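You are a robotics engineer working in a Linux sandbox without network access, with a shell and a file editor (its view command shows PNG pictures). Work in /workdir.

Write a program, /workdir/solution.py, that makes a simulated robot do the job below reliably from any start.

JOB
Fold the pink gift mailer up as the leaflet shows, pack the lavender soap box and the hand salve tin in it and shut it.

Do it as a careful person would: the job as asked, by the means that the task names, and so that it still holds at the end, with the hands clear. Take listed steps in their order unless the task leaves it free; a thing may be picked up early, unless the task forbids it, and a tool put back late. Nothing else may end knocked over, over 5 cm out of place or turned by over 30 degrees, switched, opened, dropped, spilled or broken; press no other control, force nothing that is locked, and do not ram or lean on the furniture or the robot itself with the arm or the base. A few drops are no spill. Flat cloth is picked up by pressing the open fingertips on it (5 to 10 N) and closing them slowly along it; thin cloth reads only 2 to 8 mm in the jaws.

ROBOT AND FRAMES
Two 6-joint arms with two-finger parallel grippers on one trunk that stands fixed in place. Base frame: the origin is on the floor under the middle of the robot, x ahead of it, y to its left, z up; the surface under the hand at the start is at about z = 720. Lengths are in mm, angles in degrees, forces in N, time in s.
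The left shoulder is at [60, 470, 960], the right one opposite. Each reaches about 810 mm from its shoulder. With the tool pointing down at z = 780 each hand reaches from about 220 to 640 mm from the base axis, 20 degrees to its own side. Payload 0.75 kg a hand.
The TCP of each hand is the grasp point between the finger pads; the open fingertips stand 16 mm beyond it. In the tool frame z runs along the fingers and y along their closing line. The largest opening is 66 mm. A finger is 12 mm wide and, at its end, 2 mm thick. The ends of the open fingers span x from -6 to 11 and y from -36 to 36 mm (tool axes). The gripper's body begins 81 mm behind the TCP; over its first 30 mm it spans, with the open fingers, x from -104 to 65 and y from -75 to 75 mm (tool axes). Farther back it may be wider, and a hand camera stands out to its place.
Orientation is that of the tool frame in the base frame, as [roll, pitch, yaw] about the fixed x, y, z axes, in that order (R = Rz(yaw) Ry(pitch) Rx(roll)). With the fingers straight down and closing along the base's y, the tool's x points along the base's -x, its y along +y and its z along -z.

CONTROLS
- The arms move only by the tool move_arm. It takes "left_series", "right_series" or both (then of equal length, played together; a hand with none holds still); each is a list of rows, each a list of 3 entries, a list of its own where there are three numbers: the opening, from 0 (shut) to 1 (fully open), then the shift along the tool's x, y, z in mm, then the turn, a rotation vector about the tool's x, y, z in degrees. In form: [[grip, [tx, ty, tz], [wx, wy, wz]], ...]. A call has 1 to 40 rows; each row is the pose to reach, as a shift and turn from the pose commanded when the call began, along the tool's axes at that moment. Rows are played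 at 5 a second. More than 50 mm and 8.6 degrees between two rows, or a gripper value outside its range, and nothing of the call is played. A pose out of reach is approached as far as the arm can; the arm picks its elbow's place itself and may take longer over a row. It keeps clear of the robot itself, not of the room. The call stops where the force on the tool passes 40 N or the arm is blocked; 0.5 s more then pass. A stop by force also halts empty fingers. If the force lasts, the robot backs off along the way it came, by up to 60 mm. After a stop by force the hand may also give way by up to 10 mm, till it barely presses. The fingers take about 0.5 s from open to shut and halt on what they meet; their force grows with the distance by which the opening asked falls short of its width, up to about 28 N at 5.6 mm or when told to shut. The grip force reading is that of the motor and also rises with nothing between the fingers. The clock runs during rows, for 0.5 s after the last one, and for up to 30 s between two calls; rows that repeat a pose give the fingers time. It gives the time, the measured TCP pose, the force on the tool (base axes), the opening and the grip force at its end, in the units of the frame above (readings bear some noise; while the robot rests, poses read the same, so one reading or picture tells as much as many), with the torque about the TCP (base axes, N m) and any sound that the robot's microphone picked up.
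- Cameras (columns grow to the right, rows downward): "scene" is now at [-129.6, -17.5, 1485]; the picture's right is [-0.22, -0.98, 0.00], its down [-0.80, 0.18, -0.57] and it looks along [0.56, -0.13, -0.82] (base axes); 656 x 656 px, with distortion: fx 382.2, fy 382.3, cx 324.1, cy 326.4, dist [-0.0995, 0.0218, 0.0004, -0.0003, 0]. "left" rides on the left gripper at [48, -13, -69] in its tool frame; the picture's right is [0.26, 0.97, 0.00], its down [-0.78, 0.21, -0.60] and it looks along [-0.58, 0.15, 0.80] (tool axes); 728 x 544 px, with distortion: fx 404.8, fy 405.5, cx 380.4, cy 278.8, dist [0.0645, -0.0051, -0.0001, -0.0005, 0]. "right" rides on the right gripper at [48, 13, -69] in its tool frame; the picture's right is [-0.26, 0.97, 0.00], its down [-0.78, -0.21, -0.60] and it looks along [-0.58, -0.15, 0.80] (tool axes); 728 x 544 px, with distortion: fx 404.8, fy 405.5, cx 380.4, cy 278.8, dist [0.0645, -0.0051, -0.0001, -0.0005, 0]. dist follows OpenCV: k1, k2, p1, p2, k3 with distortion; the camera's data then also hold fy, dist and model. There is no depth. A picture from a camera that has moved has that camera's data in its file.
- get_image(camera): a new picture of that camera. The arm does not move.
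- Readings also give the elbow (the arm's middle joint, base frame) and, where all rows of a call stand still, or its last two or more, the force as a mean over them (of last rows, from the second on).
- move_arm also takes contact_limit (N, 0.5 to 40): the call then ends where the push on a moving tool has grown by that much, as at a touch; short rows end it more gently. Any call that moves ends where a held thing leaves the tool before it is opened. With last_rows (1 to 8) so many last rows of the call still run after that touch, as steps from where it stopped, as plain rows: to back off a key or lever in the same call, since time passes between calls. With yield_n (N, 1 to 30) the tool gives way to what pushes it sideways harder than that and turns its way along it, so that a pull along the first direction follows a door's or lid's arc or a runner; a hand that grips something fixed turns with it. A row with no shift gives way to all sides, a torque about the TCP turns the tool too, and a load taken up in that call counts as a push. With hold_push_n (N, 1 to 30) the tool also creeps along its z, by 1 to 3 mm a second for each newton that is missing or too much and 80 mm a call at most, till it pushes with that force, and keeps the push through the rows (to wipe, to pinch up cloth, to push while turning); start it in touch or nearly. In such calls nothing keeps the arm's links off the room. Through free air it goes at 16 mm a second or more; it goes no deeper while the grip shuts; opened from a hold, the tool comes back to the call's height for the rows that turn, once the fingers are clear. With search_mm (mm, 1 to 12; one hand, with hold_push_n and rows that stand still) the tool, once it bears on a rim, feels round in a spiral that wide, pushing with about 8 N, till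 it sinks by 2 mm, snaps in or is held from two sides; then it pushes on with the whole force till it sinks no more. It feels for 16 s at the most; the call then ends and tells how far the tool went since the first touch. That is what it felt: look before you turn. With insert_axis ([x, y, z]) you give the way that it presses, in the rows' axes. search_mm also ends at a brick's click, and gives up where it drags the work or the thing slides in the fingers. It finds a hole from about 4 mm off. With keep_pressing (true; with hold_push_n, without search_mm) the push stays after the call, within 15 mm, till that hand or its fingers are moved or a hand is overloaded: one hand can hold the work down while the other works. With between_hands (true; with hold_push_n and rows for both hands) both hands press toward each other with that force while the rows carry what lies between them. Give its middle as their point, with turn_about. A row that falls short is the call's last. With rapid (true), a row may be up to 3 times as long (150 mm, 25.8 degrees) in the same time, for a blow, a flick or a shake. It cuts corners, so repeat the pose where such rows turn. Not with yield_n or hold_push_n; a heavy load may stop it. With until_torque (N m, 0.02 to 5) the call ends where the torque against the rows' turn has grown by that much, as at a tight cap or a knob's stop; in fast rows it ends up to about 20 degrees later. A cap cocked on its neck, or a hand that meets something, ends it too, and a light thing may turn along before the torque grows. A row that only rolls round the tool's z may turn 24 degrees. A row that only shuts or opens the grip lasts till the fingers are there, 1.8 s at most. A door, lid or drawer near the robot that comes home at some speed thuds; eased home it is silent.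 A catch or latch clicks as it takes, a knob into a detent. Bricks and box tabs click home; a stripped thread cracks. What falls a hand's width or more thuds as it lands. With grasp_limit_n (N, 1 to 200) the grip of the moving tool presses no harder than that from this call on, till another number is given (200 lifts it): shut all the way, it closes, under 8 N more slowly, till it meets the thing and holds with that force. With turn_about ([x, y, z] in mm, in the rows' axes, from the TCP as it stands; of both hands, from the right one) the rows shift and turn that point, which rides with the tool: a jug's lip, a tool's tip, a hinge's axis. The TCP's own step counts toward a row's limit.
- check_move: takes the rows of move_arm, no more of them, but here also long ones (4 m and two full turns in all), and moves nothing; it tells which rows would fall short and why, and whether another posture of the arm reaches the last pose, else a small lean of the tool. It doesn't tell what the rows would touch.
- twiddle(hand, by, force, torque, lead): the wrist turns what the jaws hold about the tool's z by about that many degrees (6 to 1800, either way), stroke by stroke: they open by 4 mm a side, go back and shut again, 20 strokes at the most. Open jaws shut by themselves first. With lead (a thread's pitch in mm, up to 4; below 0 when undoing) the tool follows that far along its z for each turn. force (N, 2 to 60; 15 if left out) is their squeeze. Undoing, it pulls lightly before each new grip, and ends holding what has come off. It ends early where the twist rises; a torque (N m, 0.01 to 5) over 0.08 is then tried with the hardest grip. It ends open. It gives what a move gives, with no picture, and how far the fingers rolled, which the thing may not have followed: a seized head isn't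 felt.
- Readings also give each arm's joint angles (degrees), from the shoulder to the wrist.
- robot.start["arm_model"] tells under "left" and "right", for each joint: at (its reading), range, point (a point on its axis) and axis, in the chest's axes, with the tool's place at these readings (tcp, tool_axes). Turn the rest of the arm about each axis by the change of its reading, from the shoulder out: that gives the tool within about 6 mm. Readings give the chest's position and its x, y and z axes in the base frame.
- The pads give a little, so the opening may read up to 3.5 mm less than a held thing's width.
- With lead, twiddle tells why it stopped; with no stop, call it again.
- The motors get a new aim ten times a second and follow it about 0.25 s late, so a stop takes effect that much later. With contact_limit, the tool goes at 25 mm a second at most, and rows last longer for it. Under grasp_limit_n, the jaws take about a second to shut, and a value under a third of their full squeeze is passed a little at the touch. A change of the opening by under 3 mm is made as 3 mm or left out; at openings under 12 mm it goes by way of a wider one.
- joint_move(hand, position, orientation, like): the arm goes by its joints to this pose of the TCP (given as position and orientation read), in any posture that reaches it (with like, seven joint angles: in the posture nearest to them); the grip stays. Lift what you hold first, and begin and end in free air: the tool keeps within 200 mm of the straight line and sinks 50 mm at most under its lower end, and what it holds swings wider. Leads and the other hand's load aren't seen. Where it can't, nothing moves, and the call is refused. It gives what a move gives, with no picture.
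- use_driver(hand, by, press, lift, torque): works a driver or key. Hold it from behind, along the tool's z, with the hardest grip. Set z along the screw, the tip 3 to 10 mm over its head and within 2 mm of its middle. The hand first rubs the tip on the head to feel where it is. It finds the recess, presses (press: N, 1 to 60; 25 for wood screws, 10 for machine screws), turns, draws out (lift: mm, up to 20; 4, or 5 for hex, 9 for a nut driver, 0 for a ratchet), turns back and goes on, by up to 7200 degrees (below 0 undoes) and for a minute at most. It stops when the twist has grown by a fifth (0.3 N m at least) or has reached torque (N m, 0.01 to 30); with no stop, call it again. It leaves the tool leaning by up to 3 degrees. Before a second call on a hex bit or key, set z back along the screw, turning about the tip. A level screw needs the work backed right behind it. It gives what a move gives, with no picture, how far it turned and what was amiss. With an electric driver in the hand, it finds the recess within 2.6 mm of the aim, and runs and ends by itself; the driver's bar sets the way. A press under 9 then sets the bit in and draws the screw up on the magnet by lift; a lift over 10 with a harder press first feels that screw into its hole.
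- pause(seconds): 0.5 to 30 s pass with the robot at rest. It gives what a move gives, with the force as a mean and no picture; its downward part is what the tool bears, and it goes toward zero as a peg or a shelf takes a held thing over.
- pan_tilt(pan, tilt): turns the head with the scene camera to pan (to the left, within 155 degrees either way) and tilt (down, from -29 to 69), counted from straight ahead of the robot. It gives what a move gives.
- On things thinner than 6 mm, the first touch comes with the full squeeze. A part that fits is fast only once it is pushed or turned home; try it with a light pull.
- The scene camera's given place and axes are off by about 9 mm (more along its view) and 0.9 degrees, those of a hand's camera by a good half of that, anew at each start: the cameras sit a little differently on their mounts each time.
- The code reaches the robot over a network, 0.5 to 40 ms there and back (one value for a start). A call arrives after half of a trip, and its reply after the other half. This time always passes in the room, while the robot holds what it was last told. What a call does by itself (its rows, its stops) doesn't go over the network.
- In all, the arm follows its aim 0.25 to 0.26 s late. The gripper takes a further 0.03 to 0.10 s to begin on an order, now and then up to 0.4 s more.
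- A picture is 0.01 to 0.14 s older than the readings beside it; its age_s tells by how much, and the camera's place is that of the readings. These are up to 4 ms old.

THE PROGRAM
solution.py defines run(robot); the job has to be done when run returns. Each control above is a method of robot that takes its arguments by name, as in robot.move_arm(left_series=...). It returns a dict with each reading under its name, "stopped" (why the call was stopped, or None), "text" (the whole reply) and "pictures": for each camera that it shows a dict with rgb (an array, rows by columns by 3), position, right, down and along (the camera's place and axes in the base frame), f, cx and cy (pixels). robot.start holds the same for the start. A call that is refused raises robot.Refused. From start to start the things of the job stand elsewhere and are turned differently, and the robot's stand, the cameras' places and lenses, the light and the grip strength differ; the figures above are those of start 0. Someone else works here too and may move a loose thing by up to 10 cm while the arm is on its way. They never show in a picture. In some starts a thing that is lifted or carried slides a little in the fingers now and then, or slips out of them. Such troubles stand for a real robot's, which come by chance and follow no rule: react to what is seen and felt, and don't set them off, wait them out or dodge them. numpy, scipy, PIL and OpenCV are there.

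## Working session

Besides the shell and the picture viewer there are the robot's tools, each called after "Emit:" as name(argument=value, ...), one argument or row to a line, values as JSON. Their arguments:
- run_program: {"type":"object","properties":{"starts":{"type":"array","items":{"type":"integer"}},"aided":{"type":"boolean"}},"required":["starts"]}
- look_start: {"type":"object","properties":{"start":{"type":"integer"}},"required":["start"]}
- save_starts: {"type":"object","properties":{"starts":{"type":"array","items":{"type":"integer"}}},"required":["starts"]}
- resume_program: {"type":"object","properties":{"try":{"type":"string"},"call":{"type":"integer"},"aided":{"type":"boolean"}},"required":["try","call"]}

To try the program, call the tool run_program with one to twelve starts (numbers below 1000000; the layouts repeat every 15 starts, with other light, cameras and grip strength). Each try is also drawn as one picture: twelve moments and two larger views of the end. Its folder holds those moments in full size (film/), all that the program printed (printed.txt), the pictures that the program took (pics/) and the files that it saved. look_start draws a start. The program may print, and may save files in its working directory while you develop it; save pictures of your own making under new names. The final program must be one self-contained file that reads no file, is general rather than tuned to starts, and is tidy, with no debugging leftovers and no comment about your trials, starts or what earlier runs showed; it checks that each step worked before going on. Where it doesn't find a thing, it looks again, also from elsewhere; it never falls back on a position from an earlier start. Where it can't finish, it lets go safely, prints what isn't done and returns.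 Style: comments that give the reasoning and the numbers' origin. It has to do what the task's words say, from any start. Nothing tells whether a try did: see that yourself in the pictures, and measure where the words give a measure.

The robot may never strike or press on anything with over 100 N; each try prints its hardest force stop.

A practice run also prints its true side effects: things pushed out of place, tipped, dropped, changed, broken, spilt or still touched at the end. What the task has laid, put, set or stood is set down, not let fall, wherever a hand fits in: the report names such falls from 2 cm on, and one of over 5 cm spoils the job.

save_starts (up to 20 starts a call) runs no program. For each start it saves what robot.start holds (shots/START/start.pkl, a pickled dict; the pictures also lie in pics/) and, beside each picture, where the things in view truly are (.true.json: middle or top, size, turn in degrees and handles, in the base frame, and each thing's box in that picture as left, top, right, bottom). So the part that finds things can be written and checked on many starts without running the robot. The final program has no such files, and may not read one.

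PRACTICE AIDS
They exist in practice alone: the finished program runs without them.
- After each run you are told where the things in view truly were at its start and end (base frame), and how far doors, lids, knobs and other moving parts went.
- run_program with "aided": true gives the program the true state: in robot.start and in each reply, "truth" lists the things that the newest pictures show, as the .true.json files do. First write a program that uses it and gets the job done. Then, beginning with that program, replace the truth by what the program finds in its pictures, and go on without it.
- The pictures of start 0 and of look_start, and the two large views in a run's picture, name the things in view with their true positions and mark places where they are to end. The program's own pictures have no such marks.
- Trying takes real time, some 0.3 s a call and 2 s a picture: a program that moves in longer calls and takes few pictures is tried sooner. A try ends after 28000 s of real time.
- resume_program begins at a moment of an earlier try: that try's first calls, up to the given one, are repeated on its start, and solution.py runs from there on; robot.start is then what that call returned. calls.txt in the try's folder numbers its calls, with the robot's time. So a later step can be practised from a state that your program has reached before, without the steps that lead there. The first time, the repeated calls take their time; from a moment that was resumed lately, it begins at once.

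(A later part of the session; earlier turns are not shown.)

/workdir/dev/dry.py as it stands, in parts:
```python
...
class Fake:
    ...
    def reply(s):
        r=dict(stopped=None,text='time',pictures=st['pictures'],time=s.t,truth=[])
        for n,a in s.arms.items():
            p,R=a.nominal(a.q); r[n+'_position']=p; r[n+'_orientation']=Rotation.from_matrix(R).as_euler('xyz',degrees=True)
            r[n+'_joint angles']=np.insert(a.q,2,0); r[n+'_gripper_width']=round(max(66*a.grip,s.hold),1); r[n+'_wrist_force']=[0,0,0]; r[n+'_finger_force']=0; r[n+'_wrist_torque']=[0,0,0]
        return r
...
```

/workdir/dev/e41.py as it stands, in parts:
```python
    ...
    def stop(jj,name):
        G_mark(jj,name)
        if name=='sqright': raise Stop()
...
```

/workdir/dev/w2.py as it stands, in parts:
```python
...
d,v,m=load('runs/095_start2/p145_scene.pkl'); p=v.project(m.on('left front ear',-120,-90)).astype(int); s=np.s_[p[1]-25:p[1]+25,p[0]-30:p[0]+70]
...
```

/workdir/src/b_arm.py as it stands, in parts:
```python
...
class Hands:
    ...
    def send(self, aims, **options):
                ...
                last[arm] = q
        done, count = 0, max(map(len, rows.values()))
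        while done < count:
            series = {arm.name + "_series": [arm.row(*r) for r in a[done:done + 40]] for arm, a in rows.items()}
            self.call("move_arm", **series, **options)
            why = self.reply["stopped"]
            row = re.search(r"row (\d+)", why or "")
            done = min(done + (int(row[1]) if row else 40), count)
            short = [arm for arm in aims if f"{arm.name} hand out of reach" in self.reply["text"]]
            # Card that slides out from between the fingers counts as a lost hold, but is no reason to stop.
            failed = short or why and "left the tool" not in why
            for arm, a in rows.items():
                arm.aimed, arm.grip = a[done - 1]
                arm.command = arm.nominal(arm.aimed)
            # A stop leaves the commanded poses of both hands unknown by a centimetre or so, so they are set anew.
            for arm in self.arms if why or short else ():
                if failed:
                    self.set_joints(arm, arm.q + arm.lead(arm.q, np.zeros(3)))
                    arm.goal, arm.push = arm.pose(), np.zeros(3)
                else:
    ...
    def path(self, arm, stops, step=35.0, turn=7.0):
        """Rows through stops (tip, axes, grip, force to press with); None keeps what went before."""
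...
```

```bash
cd /workdir && cat src/e_job.py src/g_pack.py src/h_run.py
```

```text
# Head directions (pan, tilt): the first has the work place and the tray in the picture's middle.
HEAD = [(-10, 57), (25, 50), (-45, 50), (0, 69)]


class Watcher(Hands):
    """Keeps track of the mailer with the cameras."""

    mailer = None
    scene_pose = None

    def look(self, arm):
        # A picture is up to 0.14 s older than the readings, and the soft arm still creeps when a call ends.
        self.call("pause", seconds=1)
        return View(self.ask("get_image", camera=arm.name)["pictures"][arm.name], arm.camera())

    def scene(self):
        return View(self.ask("get_image", camera="scene")["pictures"]["scene"], self.scene_pose, thin=3)

    def look_at(self, arm, target, attitudes):
        """A picture of target by a hand's camera, in the first of these attitudes that is in reach, or None."""
        for R in attitudes:
            for distance in (230, 260, 290):
                tip = viewpoint(arm, target, R, distance)
                if tip[2] > 790 and clear_of_deck(tip, R) and arm.joints(tip, R, 1) is not None:
                    self.play({arm: self.swing(arm, tip, R, 1.0)})
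                    return self.look(arm)
        return None

    def seek_blank(self):
        """Turns the head till it sees the flat blank, and gives where that seems to lie before calibration."""
        self.scene_pose = None
        for pan, tilt in HEAD:
            self.call("pan_tilt", pan=pan, tilt=tilt)
            view = self.scene()
            blank = find_blank(view)
            # The camera's own error makes the outline miss by up to 6 pixels.
            if blank is not None and fit_camera(view, blank, (8, 6, 4, 3, 2, 2)):
                self.scene_pose = view.pose
                return blank
        raise Failed("the flat mailer is not to be seen")

    def calibrate(self):
        """Finds the errors of both arms and of the scene camera, with the flat blank as the target."""
        self.go_home(*self.arms)
        self.mailer = before = self.seek_blank()
        survey = []
        for arm in self.arms:
            for angles in SURVEY:
                view = self.look_at(arm, before.at(0, 20), [attitude(arm, *angles)])
                if view is not None:
                    survey.append((arm, arm.q, view))
            self.go_home(arm)
        scene = self.scene()
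        after, agreement = fit_mailer(scene, before, {})
        moved = np.abs(after.place - before.place).max()
        check(agreement > 0.5 and moved < 2, "the mailer was moved during calibration")
        # Pictures that cannot be matched at first often can once the larger errors are known.
        for _ in range(2):
            shots = []
            for arm, q, view in survey:
                view.pose = arm.camera(q)
                pose = locate_camera(view, self.mailer)
                shots += [(arm, q, pose)] if pose else []
            check(shots, "the hands' cameras did not find the mailer")
            self.mailer, misses = fit_errors(self.arms, shots, self.mailer)
        D("calibrated", len(survey), len(shots), misses.round(1), self.left.errors.round(1), self.right.errors.round(1))
        for arm in self.arms:
            agreeing = sum(shot[0] is arm and miss < 2 for shot, miss in zip(shots, misses))
            check(agreeing >= 4, f"the {arm.name} camera saw too little of the mailer")
        carry_camera(scene, after, self.mailer)
        self.scene_pose = scene.pose

    def expect(self, folds):
        self.mailer = self.mailer.folded(folds)

    def update(self, doubts=None):
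        """Finds the mailer anew and gives its folds. doubts: panels, each with the angles that it may be at.

        Panels that move together are named together. Where they are hidden, the first choice is taken."""
        doubts = doubts or {}
        view = self.scene()
        # The hands shift it by a centimetre or so; someone else may have moved it by ten.
        # A right fit has 0.6 to 1 of the outline agree, the least against the leaflet's pink; a wrong one under 0.4.
        for span, turn, enough in (15, 5, 0.6), (120, 40, 0.45):
            m = search(view, self.mailer, span, turn)
            for names, choices in doubts.items():
                m = likeliest(view, m, [dict(zip(names.split(", "), np.atleast_1d(angles))) for angles in choices])
            # The back wall carries the tall lid, so its angle shows well in every picture.
            measured = dict.fromkeys(", ".join(("back", *doubts)).split(", "), 6.0)
            fitted, agreement = fit_mailer(view, search(view, m, 12, 4, 4), dict.fromkeys(CREASES, 2.0) | measured)
            D(f"   see {fitted.place} {agreement:.2f}", {name: round(fitted.folds[name]) for name in measured}, V(self, fitted))
            if agreement > enough:
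                self.mailer = Mailer(*fitted.place, m.folds | {name: fitted.folds[name] for name in measured})
                return self.mailer.folds
        raise Failed("the mailer is not to be seen as it should be")


# ---------------------------------------------------------------- packing and shutting


class Packer(Folder):
    """Packs the gifts and shuts the lid."""

    def settle(self):
        """Finds the made-up box, and draws it to the packing place if it lies too far from there."""
        self.update()
        if not self.lies_at(PACK, 16, 6):
            self.hold_wall(self.right, PACK)
            self.go(self.right, (None, None, 0.35, 0), (self.right.goal[0] + 80 * Z,), (self.mailer.at(220, -30, 130),))
            self.update()

    def placing(self, lean):
        """The right hand's attitude in the box: it leans to the front, which keeps its body off the lid."""
        return self.tool((0, -sin(lean), cos(lean)), (1, 0, 0), (0, -1, 0))

    def seek(self, gift):
        """Looks for a gift on the table, then in the box, then with the hand's camera round the box."""
        arm, m = self.right, self.mailer
        found = find_gift(self.scene(), gift)
        if found is not None and np.abs(m.R.T @ (found[0] - m.at(0, 0)))[0] > 90:
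            return found
        # With the fingers straight down the camera looks over the front wall, and the hand's body clears the lid.
        self.go(arm, (m.at(200, -35, 155), self.tool(Z, X, -Y), 1.0), (m.at(0, -35, 155),))
        found = find_gift(self.look(arm), gift)
        self.go(arm, (m.at(200, -35, 155),))
        for target in (m.at(170, 0), vec(370, -350, TABLE), vec(270, -250, TABLE)) if found is None else ():
            view = self.look_at(arm, target, [attitude(arm, 10, 10, roll) for roll in (0, 40)])
            found = view and find_gift(view, gift)
            if found is not None:
                break
        check(found is not None, f"the {gift.name} is not to be seen")
        return found

    def is_packed(self, gift, centre, angle):
        """Whether a gift lies in its half of the box, clear of where the wings and the tuck come down."""
        m = self.mailer
        u, v, _ = m.R.T @ (centre - m.at(0, 0))
        skew = abs(cos(angle - m.yaw)) if gift.length > gift.width else 0
        half_u, half_v = (gift.width + skew * gift.length) / 2, (gift.length + skew * gift.width) / 2
        D(f"   {gift.name} at u {u:.1f} v {v:.1f} skew {skew:.2f}")
        in_its_half = abs(u - gift.slot) < 24 and half_u - abs(u) < 12
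        return in_its_half and abs(u) + half_u < 77 and -51 < v - half_v and v + half_v < 60

    def grasp_pose(self, gift, centre, angle):
        """Across the gift's width, in the attitude that suits the arm best; the tips stay 8 mm off the floor."""
        arm, m = self.right, self.mailer

        def ease(choice):
            """How far the joints stay from their ends, and the wrist from straight, on the way to the box."""
            lean, turn = choice
            R, q, least = rot(turn * Z) @ self.placing(lean), 1, 30
            way = between((centre + R @ vec(20, 0, -115), R), (centre, R), 6)
            for pose in way + between((centre, R), (m.at(190, 0, 50), self.placing(lean)), 12):
                q = arm.joints(*pose, q)
                if q is None or not clear_of_deck(*pose):
                    return -np.inf
                least = min(least, abs(q[4]), *(q - LOW), *(HIGH - q))
            # The greater lean leaves the hand more room in the box.
            return least - 0.05 * abs((turn + 180) % 360 - 180) + 2 * lean * (least > 12)

        in_box = np.abs(m.R.T @ (centre - m.at(0, 0)))[0] < 90
        if gift.length > gift.width:
            turns = [(angle - m.yaw) % 180 - 90, (angle - m.yaw) % 180 + 90][:2 - in_box]
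        else:
            turns = [0] if in_box else range(0, 360, 30)
        lean, turn = max(((lean, turn) for lean in (31, 22) for turn in turns), key=ease)
        return centre + 8 * Z, rot(turn * Z) @ self.placing(lean)

    def pick(self, gift, centre, angle):
        arm = self.right
        # The gift is looked at again from just above, till it lies where the hand was aimed.
        for _ in range(3):
            tip, R = self.grasp_pose(gift, centre, angle)
            self.play({arm: self.reach(arm, tip + R @ vec(15, 0, -85), R, 1.0, 30 * Z)})
            found = find_gift(self.look(arm), gift)
            check(found is not None, f"the {gift.name} is gone from where it was seen")
            shift = np.linalg.norm(found[0] - centre)
            centre, angle = found
            D(f"   {gift.name} shift {shift:.1f}", centre, round(angle))
            if shift < 15:
                break
        tip, R = self.grasp_pose(gift, centre, angle)
        self.go(arm, (tip - 35 * R[:, 2], R), (tip,), step=15)
        T(self, "at", arm)
        # 8 N hold ten times its weight and do not dent a carton.
        self.go(arm, (None, None, 0.0), (), (), (), grasp_limit_n=8)
        T(self, "gripped", arm)
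        check(abs(arm.width - gift.width) < 5, f"the fingers missed the {gift.name}")
        return arm.pose()[0][2] - FOOT

    def put_in(self, gift, height):
        """Carries the held gift, low while it can, and sets it down in the box; height is the tips' above its foot."""
        arm, m = self.right, self.mailer
        lean = np.degrees(np.arccos(-arm.goal[1][2, 2]))
        # Along v the hand has a centimetre of play, between the front wall at its fingers and the lid at its body.
        spot, R = m.at(gift.slot, np.interp(lean, (22, 31), (-5, 11)), CARD + height), self.placing(lean)
        in_box = np.abs(m.R.T @ (arm.goal[0] - m.at(0, 0)))[0] < 90
        # The arm sags by 7 mm out here, which leaves the gift 10 mm over the wall.
        over_wall = [(m.at(190, 0, 45 + height), R), (m.at(150, 0, 85 + height),), (m.at(gift.slot, 0, 85 + height),)]
        self.go(arm, (arm.goal[0] + 25 * Z,), *[] if in_box else over_wall, step=25)
        T(self, "over", arm)
        if arm.width > gift.width - 8:
            self.go(arm, (spot + 30 * Z, R), (spot + 8 * Z,), step=15)
            self.go(arm, (spot, None, None, -2 * Z), (), step=3)
            T(self, "down", arm)
        # The fingers open only a little, since the other gift may lie beside them.
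        spot = arm.pose()[0] - m.way(np.sign(gift.slot), 0, 0) * 2
        self.go(arm, (spot, None, (gift.width + 7) / OPENING, 0), (vec(*spot[:2], TABLE + 100),),
                step=15, grasp_limit_n=200)
        self.go(arm, (m.at(200, -20, 130),))

    def pack(self, gift):
        self.go_home(self.left)
        for _ in range(4):
            self.settle()
            found = self.seek(gift)
            if self.is_packed(gift, *found):
                return
            self.put_in(gift, self.pick(gift, *found))
        raise Failed(f"the {gift.name} does not lie in the box")

    def beside(self, arm, lean, camera):
        """Fingers that point at the lid's edge from the side, one before it and one behind."""
        return self.tool((-arm.side * cos(lean), 0, sin(lean)), (0, 1, 0), (0, 0, camera))

    def pinch_tuck(self, arm, u, v):
        """Takes the tuck from this hand's side, with the fingertips u mm short of its middle."""
        m = self.mailer
        # Where the tuck points at the robot, the hand must not lean the same way, or it would meet the deck.
        ahead = m.folds["lid"] + m.folds["tuck"]
        R = rot(ahead * m.R @ X) @ self.beside(arm, 25 - 0.3 * ahead, 1)
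        self.play({arm: self.reach(arm, m.on("tuck", -u * arm.side, v, CARD / 2), R, 0.6, -90 * R[:, 2])})
        self.go(arm, (None, None, 0.0), (), ())
        T(self, "pinched", arm)
        check(arm.width > 1, "the fingers missed the tuck")

    def unpinch(self, arm):
        self.go(arm, (None, None, None, 0), (None, None, 0.5), (arm.goal[0] - 130 * arm.goal[1][:, 2],))

    def fold_wing(self, arm):
        """While the other hand holds the lid, one finger folds a wing right over and squeezes it against the other."""
        s, other, wing = -arm.side, self.other(arm), arm.name + " wing"
        self.settle()
        self.go_home(*self.arms)
        # Pressed down near the middle, the box bears on both back corners; at one side only, it would swing round.
        self.pinch_tuck(other, 15, 260)
        self.go(other, (None, None, None, -11 * Z))
        self.update()
        m, R = self.mailer, self.beside(arm, 15, -1)
        A, t = m.frame("lid")
        hinge, o, n = t + A @ vec(81.7 * s, 190, CARD / 2), s * A[:, 0], A[:, 2]
        off = m.way(s, 0, 0.2) * 60

        def at(along, ahead, opening, force=2.0):
            """The front fingertip so far out from the crease and before the lid."""
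            normal = unit(n * along - o * ahead)
            return hinge + along * o + (ahead - opening / 2) * n, R, opening / OPENING, force * normal

        self.play({arm: self.reach(arm, *at(36, -22, 10)[:3], off)})
        sweep = (36, 0, 25), (36, 18, 42), (32, 37, 58), (18, 46, 64), (2, 48, 64), (-20, 43, 56), (-35, 26, 34)
        # Squeezed flat on the lid, the wing comes to rest at 90 degrees.
        self.go(arm, *[at(*k) for k in sweep], (hinge - 36 * o + n * CARD / 2, None, 0.0, 0), (), step=10)
        T(self, f"{wing} squeezed", arm, expect={wing: 178})
        layers = arm.width
        self.go(arm, at(-33, 30, 45, 0), at(-15, 47, 64, 0), at(10, 48, 64, 0), at(30, 45, 64, 0), step=12)
        self.go(arm, (arm.goal[0] + 2 * off,))
        self.unpinch(other)
        # Lid and wing together read 6 mm, the lid alone 2.
        check(layers > 4, f"the fingers missed the {wing}")
        self.expect({wing: 90})
        check(self.update({wing: (90, 0)})[wing] > 60, f"the {wing} is not folded in")
        self.expect({wing: 90})

    def bend_by_tuck(self, panel, to, rest):
        """Pinches the tuck, bends its own crease or the lid's to an angle, and eases it back to its rest."""
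        arm, m = self.right, self.mailer
        self.pinch_tuck(arm, 60, 277)
        A, t = m.frame("tuck")
        spot, R = A.T @ (arm.goal[0] - t), A.T @ arm.goal[1]

        def at(angle):
            A, t = m.folded({panel: angle}).frame("tuck")
            return t + A @ spot, A @ R

        self.go(arm, *map(at, np.linspace(m.folds[panel], to, 11)), turn=5)
        T(self, "bent", arm, expect={panel: to})
        self.call("pause", seconds=6)
        self.go(arm, *map(at, np.linspace(to, rest, 5)))
        self.unpinch(arm)
        self.go(arm, (m.at(200, 20, 240),))
        self.expect({panel: rest})

    def lid_hand(self, tilt):
        """The right hand's attitude astride the lid, and the way from its back finger to its front one."""
        lean = np.interp(tilt, (-48, 0, 20), (60, 25, 14))
        R = self.tool((sin(lean), -cos(lean) * sin(tilt), cos(lean) * cos(tilt)), (0, cos(tilt), sin(tilt)), (-1, 0, 0))
        return R, self.mailer.way(0, -cos(tilt), -sin(tilt))

    def lid_push(self, angle, tilt, v=220, opening=OPENING, gap=0.0, force=1.0):
        """The stop with the back fingertip on the lid, which is folded to this angle."""
        R, ahead = self.lid_hand(tilt)
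        A, t = self.mailer.folded({"lid": angle}).frame("lid")
        back = t + A @ vec(0, v, -gap - 6 * abs(A[:, 2] @ R[:, 0]))
        return back + ahead * opening / 2, R, opening / OPENING, force * A[:, 2]

    def ridge_pinch(self, angle, fold, down=0.0):
        """The stop with one fingertip on the lid and one on the tuck; the opening sets the fold between them."""
        R, ahead = self.lid_hand(min(angle + fold / 2 - 90, 18))
        m = self.mailer.folded({"lid": angle, "tuck": fold})
        front, n = m.on("tuck", 0, 269), m.frame("lid")[0][:, 2]
        opening = (front - m.on("lid", 0, 200)) @ n / (ahead @ n)
        force = np.interp(fold, (60, 100), (0.5, 2.2)) * m.frame("tuck")[0][:, 2] - down * Z
        return front - ahead * opening / 2, R, opening / OPENING, force

    def find_lid(self):
        """How far the lid is down. From the front, ajar looks like shut, so a hand's camera looks from the side."""
        folds = self.mailer.folds
        self.update({"tuck, lid": [(folds["tuck"], folds["lid"]), (56, 25), (56, 0)]})
        m = self.mailer
        view = self.look_at(self.right, m.at(40, 0, 70), [attitude(self.right, 35, 0, roll) for roll in (90, 60)])
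        check(view is not None, "the lid cannot be looked at")
        # A lid whose tuck has missed the box springs back to under 65 degrees.
        self.mailer = likeliest(view, m, [{"tuck": 56 if angle < 65 else 90, "lid": angle}
                                          for angle in (0, 15, 30, 40, 45, 50, 55, 60, 70, 80, 90)])
        D("   lid", self.mailer.folds["lid"])
        return self.mailer.folds["lid"]

    def tuck_in(self):
        """Brings the lid down to 78 degrees, with the tuck inside the front wall."""
        arm = self.right
        if self.mailer.folds["lid"] > 30:
            # The fingers can fold the tuck only while the lid springs against them, so it is bent open again.
            self.bend_by_tuck("lid", -15, 20)
        if self.mailer.folds["tuck"] < 35:
            # Folded to 100 degrees only, the tuck rests at 56; its spring against the front wall keeps the lid shut.
            self.bend_by_tuck("tuck", 100, 58)
            check(self.update({"tuck": (56, 0)})["tuck"] > 35, "the tuck is not folded")
        mark(self, "flaps")
        self.play({arm: self.reach(arm, *self.lid_push(0, -48, gap=8)[:3], self.mailer.way(0.3, 0.5, 0.8) * 70)})
        self.expect({"lid": 48})
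        self.go(arm, *[self.lid_push(a, a - 50) for a in (0, 10, 20, 30, 40, 48)], step=6)
        T(self, "lid 48", arm, self.left, expect={"lid": 48})
        # The tuck's edge clears the front wall only if it is folded past 110 degrees while the lid passes 60.
        self.go(arm, *[self.ridge_pinch(48, a) for a in (60, 70, 80, 90, 97, 104, 111, 118)], step=5)
        T(self, "tuck 118", arm, expect={"lid": 48, "tuck": 118})
        # The ridge between lid and tuck wedges the fingers upward with about 3 N.
        self.go(arm, *[self.ridge_pinch(*k) for k in ((54, 118, 1), (60, 118, 2), (65, 116, 3), (70, 112, 3))], step=5)
        T(self, "in", arm, expect={"lid": 70, "tuck": 112})
        # The fingers open bit by bit, or the lid would rise and let the tuck out again.
        self.go(arm, self.lid_push(73, 14, 195, 52, force=2.5), self.lid_push(78, 12, 195, 57, force=2), step=6)
        T(self, "78", arm, expect={"lid": 78, "tuck": 95})

    def shut(self):
        arm, other = self.right, self.left
        # A lid that has been moved before is in the way of a hold on the wall, and may have come to rest anywhere.
        if self.mailer.folds["lid"]:
            self.find_lid()
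            self.go_home(arm)
        else:
            self.settle()
        # The left hand's open fingers hold the box down by the outer edge of its left wall, clear of the lid.
        R = self.tool((-sin(35), 0, cos(35)), (0, 1, 0), (1, 0, 1))
        self.press(other, -94.5, -18, R, 1.0, 15, w=65.8 - 6 * sin(35))
        if self.update()["lid"] < 65:
            self.tuck_in()
        else:
            self.play({arm: self.reach(arm, *self.lid_push(70, 10, 195)[:3], 50 * Z)})
        self.go(arm, *[self.lid_push(a, 10, 195) for a in (83, 88)], step=6)
        self.go(arm, self.lid_push(90, 10, 195, force=4), ())
        T(self, "press", arm, expect={"lid": 90, "tuck": 90})
        # Time lets the lid's crease creep, so that it springs back the less.
        self.call("pause", seconds=10)
        self.let_go(arm, (arm.goal[0] + 60 * Z,), (arm.goal[0] + self.mailer.way(1, 0, 0.5) * 170,))
        self.leave_flap(other)
        self.go_home(other)
        self.expect({"lid": 90, "tuck": 90})
        check(self.find_lid() > 85, "the lid does not stay shut")


# ---------------------------------------------------------------- the job


def steps_of(job):
    """The leaflet's steps, with the packing put in while the box is still wide open."""
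    left, right = job.arms
    return [("finding the mailer", job.calibrate),
            ("the back wall", job.raise_back),
            ("the front wall", job.raise_front),
            ("the right ears", job.fold_ears, right),
            ("the left ears", job.fold_ears, left),
            ("the right wall", job.roll_side, right),
            ("the left wall", job.roll_side, left),
            ("packing the soap", job.pack, SOAP),
            ("packing the tin", job.pack, TIN),
            ("the right wing", job.fold_wing, right),
            ("the left wing", job.fold_wing, left),
            ("shutting the lid", job.shut)]


def attempt(job, name, step, *arguments):
    """Runs a step up to four times; each begins by looking how things stand. Tells whether it got done."""
    for _ in range(4):
        try:
            step(*arguments)
            return True
        # A fit to a picture with too little in it ends in one of the latter two.
        except (Failed, ValueError, cv2.error) as why:
            print(f"Trouble with {name} at {job.reply['time']:.0f} s: {why}.")
            F(job, why)
        with suppress(Failed):
            job.withdraw()
    return False


def run(robot):
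    job = Packer(robot)
    steps = steps_of(job)
    for k, step in enumerate(steps):
        if not attempt(job, *step):
            print(f"Not done: {', '.join(name for name, *_ in steps[k:])}.")
            return
    with suppress(Failed):
        job.go_home(*job.arms)
    print("The mailer is folded, packed and shut.")
```

```bash
cd /workdir && cat dev/head.txt; cat dev/e40.py; cat dev/build.py; cat dev/final.py; python3 dev/final.py; wc -l solution.py; cp solution.py dev/final_next.py
```

```text
"""Folds the pink gift mailer as its leaflet shows, packs the soap box and the salve tin in it, and shuts it.

The arms' readings are off by millimetres and degrees, so both arms and the scene camera are first calibrated
on the flat blank. From then on a hinged model of the mailer is fitted to the pictures before and after each
step, and all moves are planned on that model. Lengths are in mm, angles in degrees, forces in N.
"""

def run(robot):
    j=begin(robot); names='cal back front rears lears right left soap tin rwing lwing shut'.split()
    try:
        for k,(name,*step) in enumerate(steps_of(j)):
            if k<getattr(j,'done',0): continue
            if RESUME and getattr(j,'fails',0) and not hasattr(j,'resumed'): j.resumed=1; j.fails=0; j.withdraw()
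            if not attempt(j,name,*step): print('GAVE UP',name); return
            j.done=k+1; T(j,'DONE '+name); mark(j,names[k])
            if names[k]==UNTIL: return
        j.go_home(*j.arms)
    except Stop as e: print('STOP',e)
import sys,glob,pickle,os
exp=sys.argv[1]; res=None
if len(sys.argv)>2:
    f=glob.glob(f'/workdir/runs/{sys.argv[2]}*/state_{sys.argv[3]}.pk')[0]; res=open(f,'rb').read(); print('resume',f,'call',pickle.loads(res)[0])
s=''.join(open(f).read() for f in sorted(glob.glob('/workdir/src/[a-y]_*.py')))+f'RESUME={res!r}\nUNTIL={os.environ.get("UNTIL")!r}\n'+open('/workdir/dev/geo.py').read()+open('/workdir/dev/harness.py').read()+open(f'/workdir/dev/{exp}.py').read()
compile(s,'solution.py','exec'); open('/workdir/solution.py','w').write(s)
import glob,re,ast,builtins
s=open('/workdir/dev/head.txt').read()+''.join(open(f).read() for f in sorted(glob.glob('/workdir/src/[a-y]_*.py')))
s='\n'.join(l for l in s.split('\n') if not re.match(r'\s*(T|D|F|mark)\(',l))
s=re.sub(r'\n+(# -{20,})',r'\n\n\n\1',s).rstrip('\n')+'\n'
s=s.replace('Rotation\n\n\n# ---','Rotation\n\n# ---')
tree=ast.parse(s); compile(s,'solution.py','exec')
loads={n.id for n in ast.walk(tree) if isinstance(n,ast.Name) and isinstance(n.ctx,ast.Load)}|{n.attr for n in ast.walk(tree) if isinstance(n,ast.Attribute) and isinstance(n.ctx,ast.Load)}
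defs={n.id for n in ast.walk(tree) if isinstance(n,ast.Name) and isinstance(n.ctx,ast.Store)}|{n.name for n in ast.walk(tree) if isinstance(n,(ast.FunctionDef,ast.ClassDef))}|{n.arg for n in ast.walk(tree) if isinstance(n,ast.arg)}|{a.asname or a.name for n in ast.walk(tree) if isinstance(n,(ast.Import,ast.ImportFrom)) for a in n.names}|{n.name for n in ast.walk(tree) if isinstance(n,ast.ExceptHandler)}
print('undefined',{n.id for n in ast.walk(tree) if isinstance(n,ast.Name)}-defs-set(dir(builtins)))
print('unused',defs-loads)
for f in ast.walk(tree):
    if isinstance(f,ast.FunctionDef):
        st={n.id for n in ast.walk(f) if isinstance(n,ast.Name) and isinstance(n.ctx,ast.Store)}|{a.arg for a in f.args.args}; ld={n.id for n in ast.walk(f) if isinstance(n,ast.Name) and isinstance(n.ctx,ast.Load)}
        if st-ld-{'_','self'}: print('unused in',f.name,st-ld)
print('lines',s.count('\n'),'longest',max(map(len,s.split('\n'))),'over 120:',sum(len(l)>120 for l in s.split('\n')), 'truth' in s)
open('/workdir/solution.py','w').write(s)
undefined set()
unused {'run', '__init__', '_'}
lines 1726 longest 120 over 120: 0 False
1726 solution.py
```

```bash
cd /workdir && ls runs | tail -20; ls runs/117_start304 runs/116* | head -40; cat runs/117_start304/printed.txt | head -30; cat dev/harness.py
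```

```text
106_start107
110_start100
110_start101
110_start102
110_start104
111_start100
112_start100
113_start100
114_start300
114_start301
114_start302
114_start303
114_start304
114_start305
114_start306
114_start307
115_start302
115_start304
116_start302
117_start304
runs/116_start302:
calls.txt
film
film.png
log.txt
p241_scene.pkl
p241_scene.png
p242_scene.pkl
p242_scene.png
p243_left.pkl
p243_left.png
p245_scene.pkl
p245_scene.png
p246_left.pkl
p246_left.png
p248_scene.pkl
p248_scene.png
p249_left.pkl
p249_left.png
p251_scene.pkl
p251_scene.png
p252_left.pkl
p252_left.png
p254_scene.pkl
p254_scene.png
p255_left.pkl
p255_left.png
p257_scene.pkl
p257_scene.png
p258_left.pkl
p258_left.png
p260_scene.pkl
p260_scene.png
p261_left.pkl
p261_left.png
pics
printed.txt
solution.py

runs/117_start304:
time: 118.8
left_position: [314.5, 185.5, 736.8]
left_orientation: [176.4, 40.4, 86.9]
left_wrist_force: [-4.5, 2.0, 21.8]
left_wrist_torque: [-0.11, -0.08, 0.19]
left_gripper_width: 65.7
left_finger_force: 0.0
left_joint angles: [31.9, 33.3, 0.0, 131.5, 106.2, 33.9, -161.5]
left_elbow: [241.9, 357.0, 1178.2]
right_position: [393.1, -101.6, 754.8]
right_orientation: [-148.5, 4.6, 179.0]
right_wrist_force: [-0.2, -1.6, 3.9]
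right_wrist_torque: [-0.03, 0.12, 0.03]
right_gripper_width: 64.6
right_finger_force: 0.0
right_joint angles: [55.8, 63.5, 0.0, 49.3, -20.0, 92.3, 61.8]
right_elbow: [225.9, -226.0, 1041.1]
right hand out of reach, approached as far as the arm can: row 1 (row 1: the arm can't take that pose from this posture; short by 0.0 mm and 3.0 degrees)
right joints allow a turn about the tool's z of: [110.0, -230.0]
chest position: [-0.5, 0.0, 959.8]
chest axes: [[1.0, 0.0, 0.0004], [0.0, 1.0, 0.0002], [-0.0004, -0.0002, 1.0]]
head pan, tilt: [-9.9, 56.9]
import pickle, time, sys
np.set_printoptions(precision=1, suppress=True, linewidth=220)
class Spy:
    def __init__(s, robot, n=0):
        s.r=robot; s.start=robot.start; s.Refused=robot.Refused; s.n=n; s.truth={}; s.job=None
    def __getattr__(s, name):
        f=getattr(s.r,name)
        def call(**kw):
            r=f(**kw); s.n+=1
            for t in r.get('truth') or []: s.truth[t['name'].replace('pink gift mailer ','')]=dict(t,n=s.n)
            if name!='move_arm' and 'heard' in r['text']: print('   MSG',s.n,name,[l for l in r['text'].split('\n') if 'heard' in l])
            if name=='move_arm':
                for l in r['text'].split('\n'):
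                    if not l.startswith(('time','left_','right_','chest','head','left joints','right joints')): print('   MSG',s.n,l[:200])
            if name=='get_image' and s.job is not None and not DRY:
                c=kw['camera']; j=s.job; arm=getattr(j,c) if c!='scene' else None
                pickle.dump(dict(pic=r['pictures'][c],cam=c,pose=arm.camera() if arm else getattr(j,'scene_pose',None),truth=r.get('truth'),hands=[(*a.pose(),a.width) for a in j.arms],mailer=(lambda m:(m.x,m.y,m.yaw,dict(m.folds)))(j.mailer) if getattr(j,'mailer',None) else None),open(f'p{s.n:03d}_{c}.pkl','wb'))
                cv2.imwrite(f'p{s.n:03d}_{c}.png',r['pictures'][c]['rgb'][...,::-1])
            return r
        return call
def dump(o):
    if isinstance(o,Mailer): return ('M',o.x,o.y,o.yaw,o.folds)
    return o
def mark(j,name):
    st={k:dump(v) for k,v in j.__dict__.items() if k not in('robot','arms','left','right','reply')}
    pickle.dump((j.robot.n,st,[a.__dict__ for a in j.arms]),open(f'state_{name}.pk','wb')); print('MARK',name,'call',j.robot.n,'t',j.reply.get('time'))
def begin(robot):
    if not RESUME:
        j=Packer(Spy(robot))
    else:
        n,st,arms=pickle.loads(RESUME); j=Packer.__new__(Packer); j.robot=Spy(robot,n); j.arms=(Arm.__new__(Arm),Arm.__new__(Arm)); j.left,j.right=j.arms
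        for a,d in zip(j.arms,arms): a.push=np.zeros(3); a.bearing=np.zeros(3); a.__dict__.update(d); a.log=[]; a.home=vec(330,300*a.side,930)
        for k,v in st.items(): setattr(j,k,Mailer(*v[1:]) if isinstance(v,tuple) and len(v) and isinstance(v[0],str) and v[0]=='M' else v)
        j.reply=robot.start; j.clicks=getattr(j,'clicks',0)
    j.robot.job=j; JOB.append(j)
    return j
SHORT={'front wall':'F','back wall':'B','lid':'lid','tuck flap':'tuck','right front ear':'rfe','right back ear':'rbe','left front ear':'lfe','left back ear':'lbe','right outer wall':'rO','right wall top':'rT','right inner wall':'rI','left outer wall':'lO','left wall top':'lT','left inner wall':'lI','right lid wing':'rW','left lid wing':'lW'}
def mine(k): return k.replace(' wall top',' top').replace(' wall','').replace(' flap','').replace('lid wing','wing')
def true_mailer(j):
    """the truth, carried into the calibrated frame"""
    t=j.robot.truth; P=[];Q=[]; old=getattr(j,'tfolds',{}); j.tfolds=old=old|{mine(k):t[k]['now'] for k in SHORT if k in t}
    if 'pink gift mailer' not in t: return j.mailer
    b=t['pink gift mailer']
    for k in('right back ear','left back ear','right lid wing','left lid wing','right front ear','left front ear'):
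        w='front wall' if 'front' in k else 'back wall'
        if k in t and w in t and t[k]['n']>t[w]['n'] and not b['tilt'] and abs(old.get('lid',0))<2 and t[w]['now']>40:
            a=rot(-b['yaw']*Z)@t[k]['axis']; a=a*np.sign(a[2]); t[w]=dict(t[w],now=np.degrees(np.arctan2(a[2],a[1]*(-1 if 'front' in k else 1)))); old[mine(w)]=t[w]['now']
    n=t['pink gift mailer']['n']; m0=Mailer(0,0,0,old)
    for k in SHORT:
        if k in t and t[k]['n']==n and mine(k) in('front','back','right outer','left outer'):
            P.append(m0.on(mine(k),*PANELS[mine(k)][1],1.35)[:2]); Q.append(t[k]['pivot'][:2])
    b=t['pink gift mailer']; P=np.array(P+[(0,0)]); Q=np.array(Q+[b['centre'][:2]])
    f=least_squares(lambda x:np.r_[(P@rot(x[2]*Z)[:2,:2].T+x[:2]-Q).ravel(),x[2]-b['yaw']],[*b['centre'][:2],b['yaw']]).x
    if not hasattr(j,'toff'):
        if not getattr(j,'done',0): return j.mailer
        j.toff=vec(j.mailer.x,j.mailer.y,j.mailer.yaw)-f
    return Mailer(*(f+j.toff),old)
LAST={}; JOB=[]; SHOTS=[]; DRY=False
def T(j,tag='',*arms,pic=False,expect=None):
    t=j.robot.truth; b=t.get('pink gift mailer'); n=j.robot.n; M=j.mailer
    if M is None: return
    m=true_mailer(j) if b else (M.folded(expect) if expect else M)
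    if DRY and not hasattr(j,'toff'): j.toff=np.zeros(3)
    s=f"[{n}] {tag}: "+' '.join(f"{v}={t[k]['now']:.0f}" for k,v in SHORT.items() if k in t and abs(t[k]['now']-LAST.get(k,0))>.9); LAST.update({k:t[k]['now'] for k in SHORT if k in t and abs(t[k]['now']-LAST.get(k,0))>.9})
    if b: s+=f" | off {(M.R.T@(m.at(0,0)-M.at(0,0)))[:2]} {m.yaw-M.yaw:.1f}"+(f" tilt {b['tilt']} z {b['centre'][2]}" if b['tilt'] or b['centre'][2]>722 else '')
    H=[(*a.pose(),a.width) for a in j.arms]
    for a in arms:
        i=j.arms.index(a)
        if DRY: s+=f" | {a.name[0]} q {a.q.round().astype(int)} "+' '.join(clash(m,*H[i],1.0,H[1-i])); continue
        s+=f" | {a.name[0]} miss {(M.R.T@(a.pose()[0]-a.goal[0])).round()} F {(M.R.T@a.force).round()} w {a.width:.0f} ".replace('. ',' ').replace('.]',']')+' '.join(clash(m,*H[i],1.0,H[1-i]))
    print(' '.join(s.split()))
    if pic:
        im=np.vstack([draw(m,H,e,330,.8) for e in ((0.01,-1,.05),(1,.3,.7))]); cv2.putText(im,f'{n} {tag}',(3,15),0,.5,(0,0,0)); SHOTS.append(im)
        S=SHOTS[-10:]; S=S+[S[0]*0]*(-len(S)%5 if len(S)>5 else 0); cv2.imwrite('views.png',np.vstack([np.hstack(S[i:i+5]) for i in range(0,len(S),5)]))

def D(*a):
    if not a[0].startswith('   press') or abs(float(a[0].split()[3]))>3: print(*a)
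def V(j,fitted):
    if not j.robot.truth.get('pink gift mailer'): return ''
    keep=j.mailer; j.mailer=fitted; m=true_mailer(j); j.mailer=keep
    return f'err {fitted.place-m.place}'
def F(j,e):
    import traceback; print('RETRY',j.robot.n,e,[(x.name,x.lineno) for x in traceback.extract_tb(e.__traceback__)][1:]); T(j,'failed')
    j.fails=getattr(j,'fails',0)+1; mark(j,f'fail{j.fails}')
    if DRY or j.fails>MAXFAIL: raise Stop(str(e))
class Stop(Exception): pass
MAXFAIL=3
_print=print
def print(*a,**k):
    if DRY: return _print(*a,**k)
    with open('log.txt','a') as f: _print(*a,**k,file=f)
    if str(a[0]).startswith(('RETRY','GAVE','STOP')): _print(*a[:3])
```

```bash
cd /workdir && grep -n "lbe\|DONE\|MARK\|mark" runs/115_start302/log.txt | tail -40
```

```text
2:[44] DONE finding the mailer: | off [0. 0.] 0.0
3:MARK cal call 44 t 60.1
12:MARK moved call 73 t 137.9
16:[88] rolled: F=1 B=141 lid=-0 rbe=-46 lfe=1 lbe=-7 | off [ 8.3 -8. ] 5.3 | r miss [6 9 1] F [ 2 2 -1] w 2 f+/right back ear:-1 f-/right back ear:-0
17:[89] pressed: B=142 lbe=-12 | off [ 8.3 -8.5] 5.3 | r miss [ 6 8 -0] F [ 6 -2 17] w 2 f+/right back ear:-0 f-/right back ear:-1
19:[97] DONE the back wall: B=83 tuck=-1 rbe=-2 lbe=-1 | off [-0.6 -1. ] 0.0
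20:MARK back call 97 t 202.6
30:[128] DONE the front wall: F=88 rfe=-12 lfe=-12 | off [-0.1 -0.3] -0.0
31:MARK front call 128 t 284.2
38:[143] DONE the right ears: rfe=81 | off [-0.2 -0.2] -0.1
39:MARK rears call 143 t 311.1
42:[150] left back ear: lbe=159 | off [-0.6 -0.5] -0.1 | l miss [-1 0 -1] F [-3 -3 2] w 0 f-/left back ear:-0
44:[154] left front ear: lfe=168 lbe=81 | off [-0.6 -0.6] -0.0 | l miss [ 0 -5 0] F [-2 -0 0] w 0 f+/left front ear:0
46:[158] DONE the left ears: lfe=85 | off [-0.5 -0.3] -0.0
47:MARK lears call 158 t 346.7
58:[196] ear held: F=91 B=91 rbe=90 lfe=85 lbe=71 rT=51 rW=-2 | off [-1.4 0.8] -0.1 | l miss [-5 1 -2] F [0 3 5] w 2 f+/left back ear:-0 f-/left back ear:-0
62:MARK curlright call 199 t 454.2
64:[202] squeezed: lbe=69 rT=76 rI=105 lO=2 | off [ 0.6 -2.1] -0.5 tilt 2 z 725.0 | r miss [-0 -2 0] F [-3 2 -4] w 8 f-/right outer:-1 f-/right top:-0 f+/right inner:0
69:[213] DONE the right wall: rT=82 | off [-1. 1.4] -0.2
70:MARK right call 213 t 484.7
76:[229] tilted: lbe=78 rO=90 lT=8 lI=26 | off [-0.6 2.1] -0.3 | l miss [-1 1 0] F [-8 -3 16] w 63 f+/left back ear:-5 f+/left front ear:-6 f+/left outer:0 f+/left top:0 f-/left inner:-2 cube/left wing:-1
78:[238] under: lbe=79 lI=20 | off [0.6 2.5] -0.0 | l miss [2 1 2] F [-2 2 -3] w 0 f-/left inner:-2
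79:[240] bent: B=88 lfe=89 lbe=89 lO=88 lT=81 lI=23 | off [0.7 2.9] -0.3 | l miss [ 0 -5 -5] F [-1 3 7] w 31 f-/left inner:0
84:MARK curlleft call 246 t 562.5
90:[258] DONE the left wall: B=89 | off [-1.1 -1. ] 0.2
91:MARK left call 258 t 588.4
```

```bash
cd /workdir && cat runs/115_start304/log.txt | head -30 | cut -c1-260; sed -n 55,72p runs/115_start304/calls.txt | cut -c1-400; cat dev/e58.py
```

```text
calibrated 12 12 [0.3 0.2 0.3 0.2 0.3 0.2 0.3 0.4 0.2 0.7 0.8 0.3] [  0.2  -0.4   0.   -2.9   2.8   3.9   0.9  -0.6  -0.2   0.3   0.2   1.3   1.5 -11.1   0.3  -0.1  -0.2] [ 1.2  0.1 -0.8 -1.  -0.9 -0.6 -0.9  0.6 -1.1  0.   0.3  0.2 -2.1 -1.5  0.2  0.  -0. ]
[44] DONE finding the mailer: | off [0. 0.] 0.0
MARK cal call 44 t 59.7
   see [ 341.3  -10.4 -121.3] 1.00 {'back': 0, 'right back ear': 0} err [ 0.  -0.3  0.1]
   see [303.6  15.5 -91.7] 1.00 {'back': 0} err [ 0.1 -0.4 -0.1]
   see [304.   15.5 -91.7] 0.99 {'back': 0} err [ 0.4 -0.4 -0.1]
   nip heel -0.7 slant -0.0
[62] nipped: | off [-0.4 -0.5] 0.0 | r miss [ 1 -0 -0] F [-0 1 10] w 65 f+/back:-1 f-/right back ear:-1 f-/table:-0
[63] tilted: rbe=38 | off [-0.4 -0.5] 0.0 | r miss [-0 -1 -1] F [ 9 -3 14] w 62 f+/back:-1 f-/right back ear:-2
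   see [303.9  15.4 -91.6] 1.00 {'back': 0, 'right back ear': 18} err [ 0.1 -0.4 -0.2]
   see [355.9   9.8 -94.2] 1.00 {'back': 0} err [ 0.3  0.5 -0.1]
MARK moved call 73 t 138.1
   see [355.8   9.6 -94.2] 0.99 {'back': 0} err [ 0.1  0.6 -0. ]
[81] under: rbe=28 | off [ 0.6 -0. ] 0.0 | r miss [-7 -3 3] F [ 2 -0 -2] w 33 f-/right back ear:-1
[83] pinched: B=7 lid=-8 rbe=49 | off [0.6 0.6] 1.0 | r miss [-0 3 -3] F [-7 8 -1] w 4 f+/right back ear:-1 f-/right back ear:-1 | l miss [ 2 -2 -0] F [ 1 -1 14] w 0
[88] rolled: F=2 B=141 lid=-0 rbe=-45 lfe=1 lbe=-7 | off [ 11.3 -10.2] 7.6 | r miss [ 6 11 1] F [ 2 4 -2] w 2 f+/right back ear:-1 f-/right back ear:0
[89] pressed: lbe=-11 | off [ 11.4 -10.7] 7.1 | r miss [ 7 10 0] F [ 7 -2 17] w 2 f+/right back ear:-1 f-/right back ear:-0
   see [344.7  -0.6 -86.7] 0.97 {'back': 83} err [0.2 0.3 0.1]
[97] DONE the back wall: B=82 tuck=-1 rbe=-1 lbe=-1 rO=1 | off [ 0.3 -0.2] -0.1
MARK back call 97 t 202.8
   see [344.3  -0.8 -86.7] 0.96 {'back': 83, 'front': 7} err [-0.2  0.1  0.1]
   see [405.6  14.7 -89.3] 0.96 {'back': 80} err [-2.   1.1 -0.1]
   see [405.4  14.7 -89.2] 0.96 {'back': 80} err [-1.9  1.1  0.2]
   nip heel -0.9 slant -0.3
[115] nipped: B=80 rfe=1 rO=0 | off [1. 2.2] 0.0 | r miss [0 1 0] F [-1 0 12] w 64 f+/floor:-1 f+/front:0 f-/front:-2 f-/table:0
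[116] tilted: F=35 | off [1. 2.2] 0.0 | r miss [ 0 1 -0] F [ 5 -10 16] w 62 f+/floor:-0 f+/front:1 f-/front:-2
[121] 48: F=32 lO=-1 lT=8 | off [-0.6 3. ] 0.3 tilt 7 z 742.0 | r miss [-5 -7 -2] F [-1 -3 -5] w 66 f-/front:1 | l miss [ 1 4 -0] F [-1 -2 23] w 66 f+/left outer:1 f-/left outer:0 f+/left top:1 f-/left top:0
[124] pressed: F=154 rfe=-48 lfe=-48 lO=-0 lT=0 | off [0.8 3.4] 0.6 | r miss [ 1 -2 -6] F [ 4 -3 15] w 32 f-/front:-1
   see [407.3  14.1 -88.5] 0.90 {'back': 81, 'front': 85} err [-1.3  0.5  0.1]
[128] DONE the front wall: F=91 rfe=-22 lfe=-22 | off [0.5 1.3] -0.1
55 96.0 s move_arm
56 97.5 s move_arm
57 98.2 s move_arm
58 99.7 s move_arm
59 100.4 s move_arm
60 102.3 s move_arm
61 103.7 s move_arm
62 110.6 s move_arm
63 113.3 s move_arm
64 116.8 s pause
65 120.9 s move_arm
66 122.0 s move_arm
67 123.9 s move_arm
68 123.9 s get_image
69 129.7 s move_arm
70 131.1 s move_arm
71 136.0 s move_arm
72 138.1 s move_arm
def run(robot):
    self=j=begin(robot); arm=j.left; j.robot.n=240
    for a in j.arms: a.read(robot.start); a.goal=a.pose()
    j.mailer=j.mailer.moved((402.5,14.2,-90.5)).folded({'left inner':20}); j.update()
    def at(*stop): return self.side_stop(arm, *stop)
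    def S(tag):
        j.ask('get_image',camera='scene'); j.ask('get_image',camera='left')
        m=true_mailer(j); loc=lambda p:(m.R.T@(p-m.at(0,0)))
        T(j,tag,arm); print('     ',{SHORT[k]:v['now'] for k,v in j.robot.truth.items() if k in('left wall top','left outer wall','left inner wall')},'tip',loc(arm.pose()[0]),'edge',loc(m.on('left inner',-224.1,0,1.35)))
    a0=at(218, 10, 40, 0, (-2.5, 0.4)); a1=at(215, 23, 45, 0, (-2, 0.4)); arm.goal=a0[:2]; arm.grip=0.0
    arm.aimed=arm.aims([a1])[0][0]; arm.command=arm.nominal(arm.aimed); arm.goal=a1[:2]; arm.push=a1[3]
    S('under')
    way = (20, 118, 0), (32, 113, 0), (45, 104, 0), (60, 93, 0), (75, 84, 10), (88, 81, 25)
    for a,r,o in way:
        self.go(arm,at(93.2 + r * cos(a), r * sin(a), 50, o, (-1, 0.4)),step=10); S(str(a))
```

```bash
cd /workdir && cat > /tmp/e.py <<'EOF'
import sys; sys.path.insert(0,'dev'); from ed import sub
sub('b_arm.py','''            short = [arm for arm in aims if f"{arm.name} hand out of reach" in self.reply["text"]]
            # Card that slides out from between the fingers counts as a lost hold, but is no reason to stop.
            failed = short or why and "left the tool" not in why
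''','''            short = "out of reach" in self.reply["text"]
            gaps = np.array(re.findall(r"short by ([\\d.]+) mm and ([\\d.]+) degrees", self.reply["text"]), float)
            # A row that falls short by less than the arm's own give, 5 mm or degrees, is no reason to stop.
            # Nor is card that slides out from between the fingers, which counts as a lost hold.
            failed = short and (not gaps.size or gaps.max() > 5) or why and "left the tool" not in why
''')
EOF
python3 /tmp/e.py; UNTIL=left python3 dev/build.py e40 115_start302 right
```

```text
resume /workdir/runs/115_start302/state_right.pk call 213
```

Emit:
resume_program(
  try="runs/115_start302",
  call=213,
  aided=true,
)

```text
start 302: the program ran to its end; ended at 610 s after 53 calls; force stops 0; side effects: none; picture: runs/118_start302/film.png
truly, at the start (base frame, mm): pink gift mailer middle [350.0, -28.0, 721.0], turned -55.0 degrees; lavender soap box middle [315.0, -350.0, 733.0], turned -93.0 degrees; pink gift mailer inside top [354.0, -26.0, 723.0], turned -55.0 degrees; hand salve tin middle [407.0, -362.0, 732.0], turned -97.0 degrees; pink gift mailer back wall middle [425.0, 24.0, 721.0], turned to -0.0 degrees (shut 90.0, open 0.0); pink gift mailer left outer wall middle [279.0, 74.0, 721.0], turned to -0.0 degrees (shut 90.0, open 0.0); pink gift mailer left back ear middle [357.0, 118.0, 721.0], turned to 0.0 degrees (shut 90.0, open 0.0); pink gift mailer left wall top middle [259.0, 103.0, 721.0], turned to 0.0 degrees (shut 90.0, open 0.0); pink gift mailer front wall middle [276.0, -80.0, 721.0], turned to 0.0 degrees (shut 90.0, open 0.0); pink gift mailer left front ear middle [211.0, 16.0, 721.0], turned to -0.0 degrees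 (shut 90.0, open 0.0); pink gift mailer lid middle [498.0, 74.0, 721.0], turned to -0.0 degrees (shut 90.0, open 0.0); pink gift mailer left inner wall middle [239.0, 131.0, 721.0], turned to 0.0 degrees (shut 90.0, open 0.0); pink gift mailer left lid wing middle [438.0, 161.0, 721.0], turned to 0.0 degrees (shut 90.0, open 0.0); pink gift mailer right back ear middle [490.0, -73.0, 721.0], turned to 0.0 degrees (shut 90.0, open 0.0); pink gift mailer right outer wall middle [422.0, -131.0, 721.0], turned to -0.0 degrees (shut 90.0, open 0.0); pink gift mailer right front ear middle [344.0, -175.0, 721.0], turned to -0.0 degrees (shut 90.0, open 0.0)
truly, at the end (base frame, mm): pink gift mailer middle [410.0, 17.0, 721.0], turned -90.0 degrees; lavender soap box middle [315.0, -350.0, 733.0], turned -93.0 degrees; pink gift mailer inside top [414.0, 17.0, 723.0], turned -90.0 degrees; hand salve tin middle [407.0, -362.0, 732.0], turned -97.0 degrees; bamboo gift tray middle [360.0, -356.0, 725.0], turned -97.0 degrees; pink gift mailer left lid wing middle [471.0, 122.0, 843.0], turned to 0.0 degrees (shut 90.0, open 0.0); pink gift mailer left wall top middle [410.0, 107.0, 785.0], turned to 84.0 degrees (shut 90.0, open 0.0); pink gift mailer right lid wing middle [470.0, -89.0, 843.0], turned to -1.3 degrees (shut 90.0, open 0.0); pink gift mailer left outer wall middle [410.0, 111.0, 753.0], turned to 89.6 degrees (shut 90.0, open 0.0); pink gift mailer left inner wall middle [410.0, 104.0, 754.0], turned to 95.3 degrees (shut 90.0, open 0.0); pink gift mailer right wall top middle [409.0, -73.0, 785.0], turned to 82.6 degrees (shut 90.0, open 0.0); pink gift mailer left back ear middle [443.0, 107.0, 752.0], turned to 89.5 degrees (shut 90.0, open 0.0); pink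 gift mailer right front ear middle [376.0, -73.0, 752.0], turned to 89.5 degrees (shut 90.0, open 0.0); pink gift mailer right outer wall middle [409.0, -76.0, 753.0], turned to 89.6 degrees (shut 90.0, open 0.0); pink gift mailer right inner wall middle [409.0, -69.0, 754.0], turned to 96.7 degrees (shut 90.0, open 0.0); pink gift mailer tuck flap middle [471.0, 17.0, 927.0], turned to -1.1 degrees (shut 90.0, open 0.0)
truly, parts that move: pink gift mailer back wall turns from 90 (shut) to 0 (open) degrees: -0 at the start, -0 to 142.3 on the way, 89.3 at the end; pink gift mailer left outer wall turns from 90 (shut) to 0 (open) degrees: -0 at the start, -5.4 to 90 on the way, 89.6 at the end; pink gift mailer left back ear turns from 90 (shut) to 0 (open) degrees: 0 at the start, -13 to 159.1 on the way, 89.5 at the end; pink gift mailer left wall top turns from 90 (shut) to 0 (open) degrees: 0 at the start, -0.5 to 98.9 on the way, 84 at the end; pink gift mailer front wall turns from 90 (shut) to 0 (open) degrees: 0 at the start, 0 to 148.4 on the way, 89.2 at the end; pink gift mailer left front ear turns from 90 (shut) to 0 (open) degrees: -0 at the start, -27.8 to 167.9 on the way, 75.9 at the end; pink gift mailer lid turns from 90 (shut) to 0 (open) degrees: -0 at the start, -9.6 to 0.1 on the way, 0.1 at the end; pink gift mailer left inner wall turns from 90 (shut) to 0 (open) degrees: 0 at the start, 0 to 105.1 on the way, 95.3 at the end
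```

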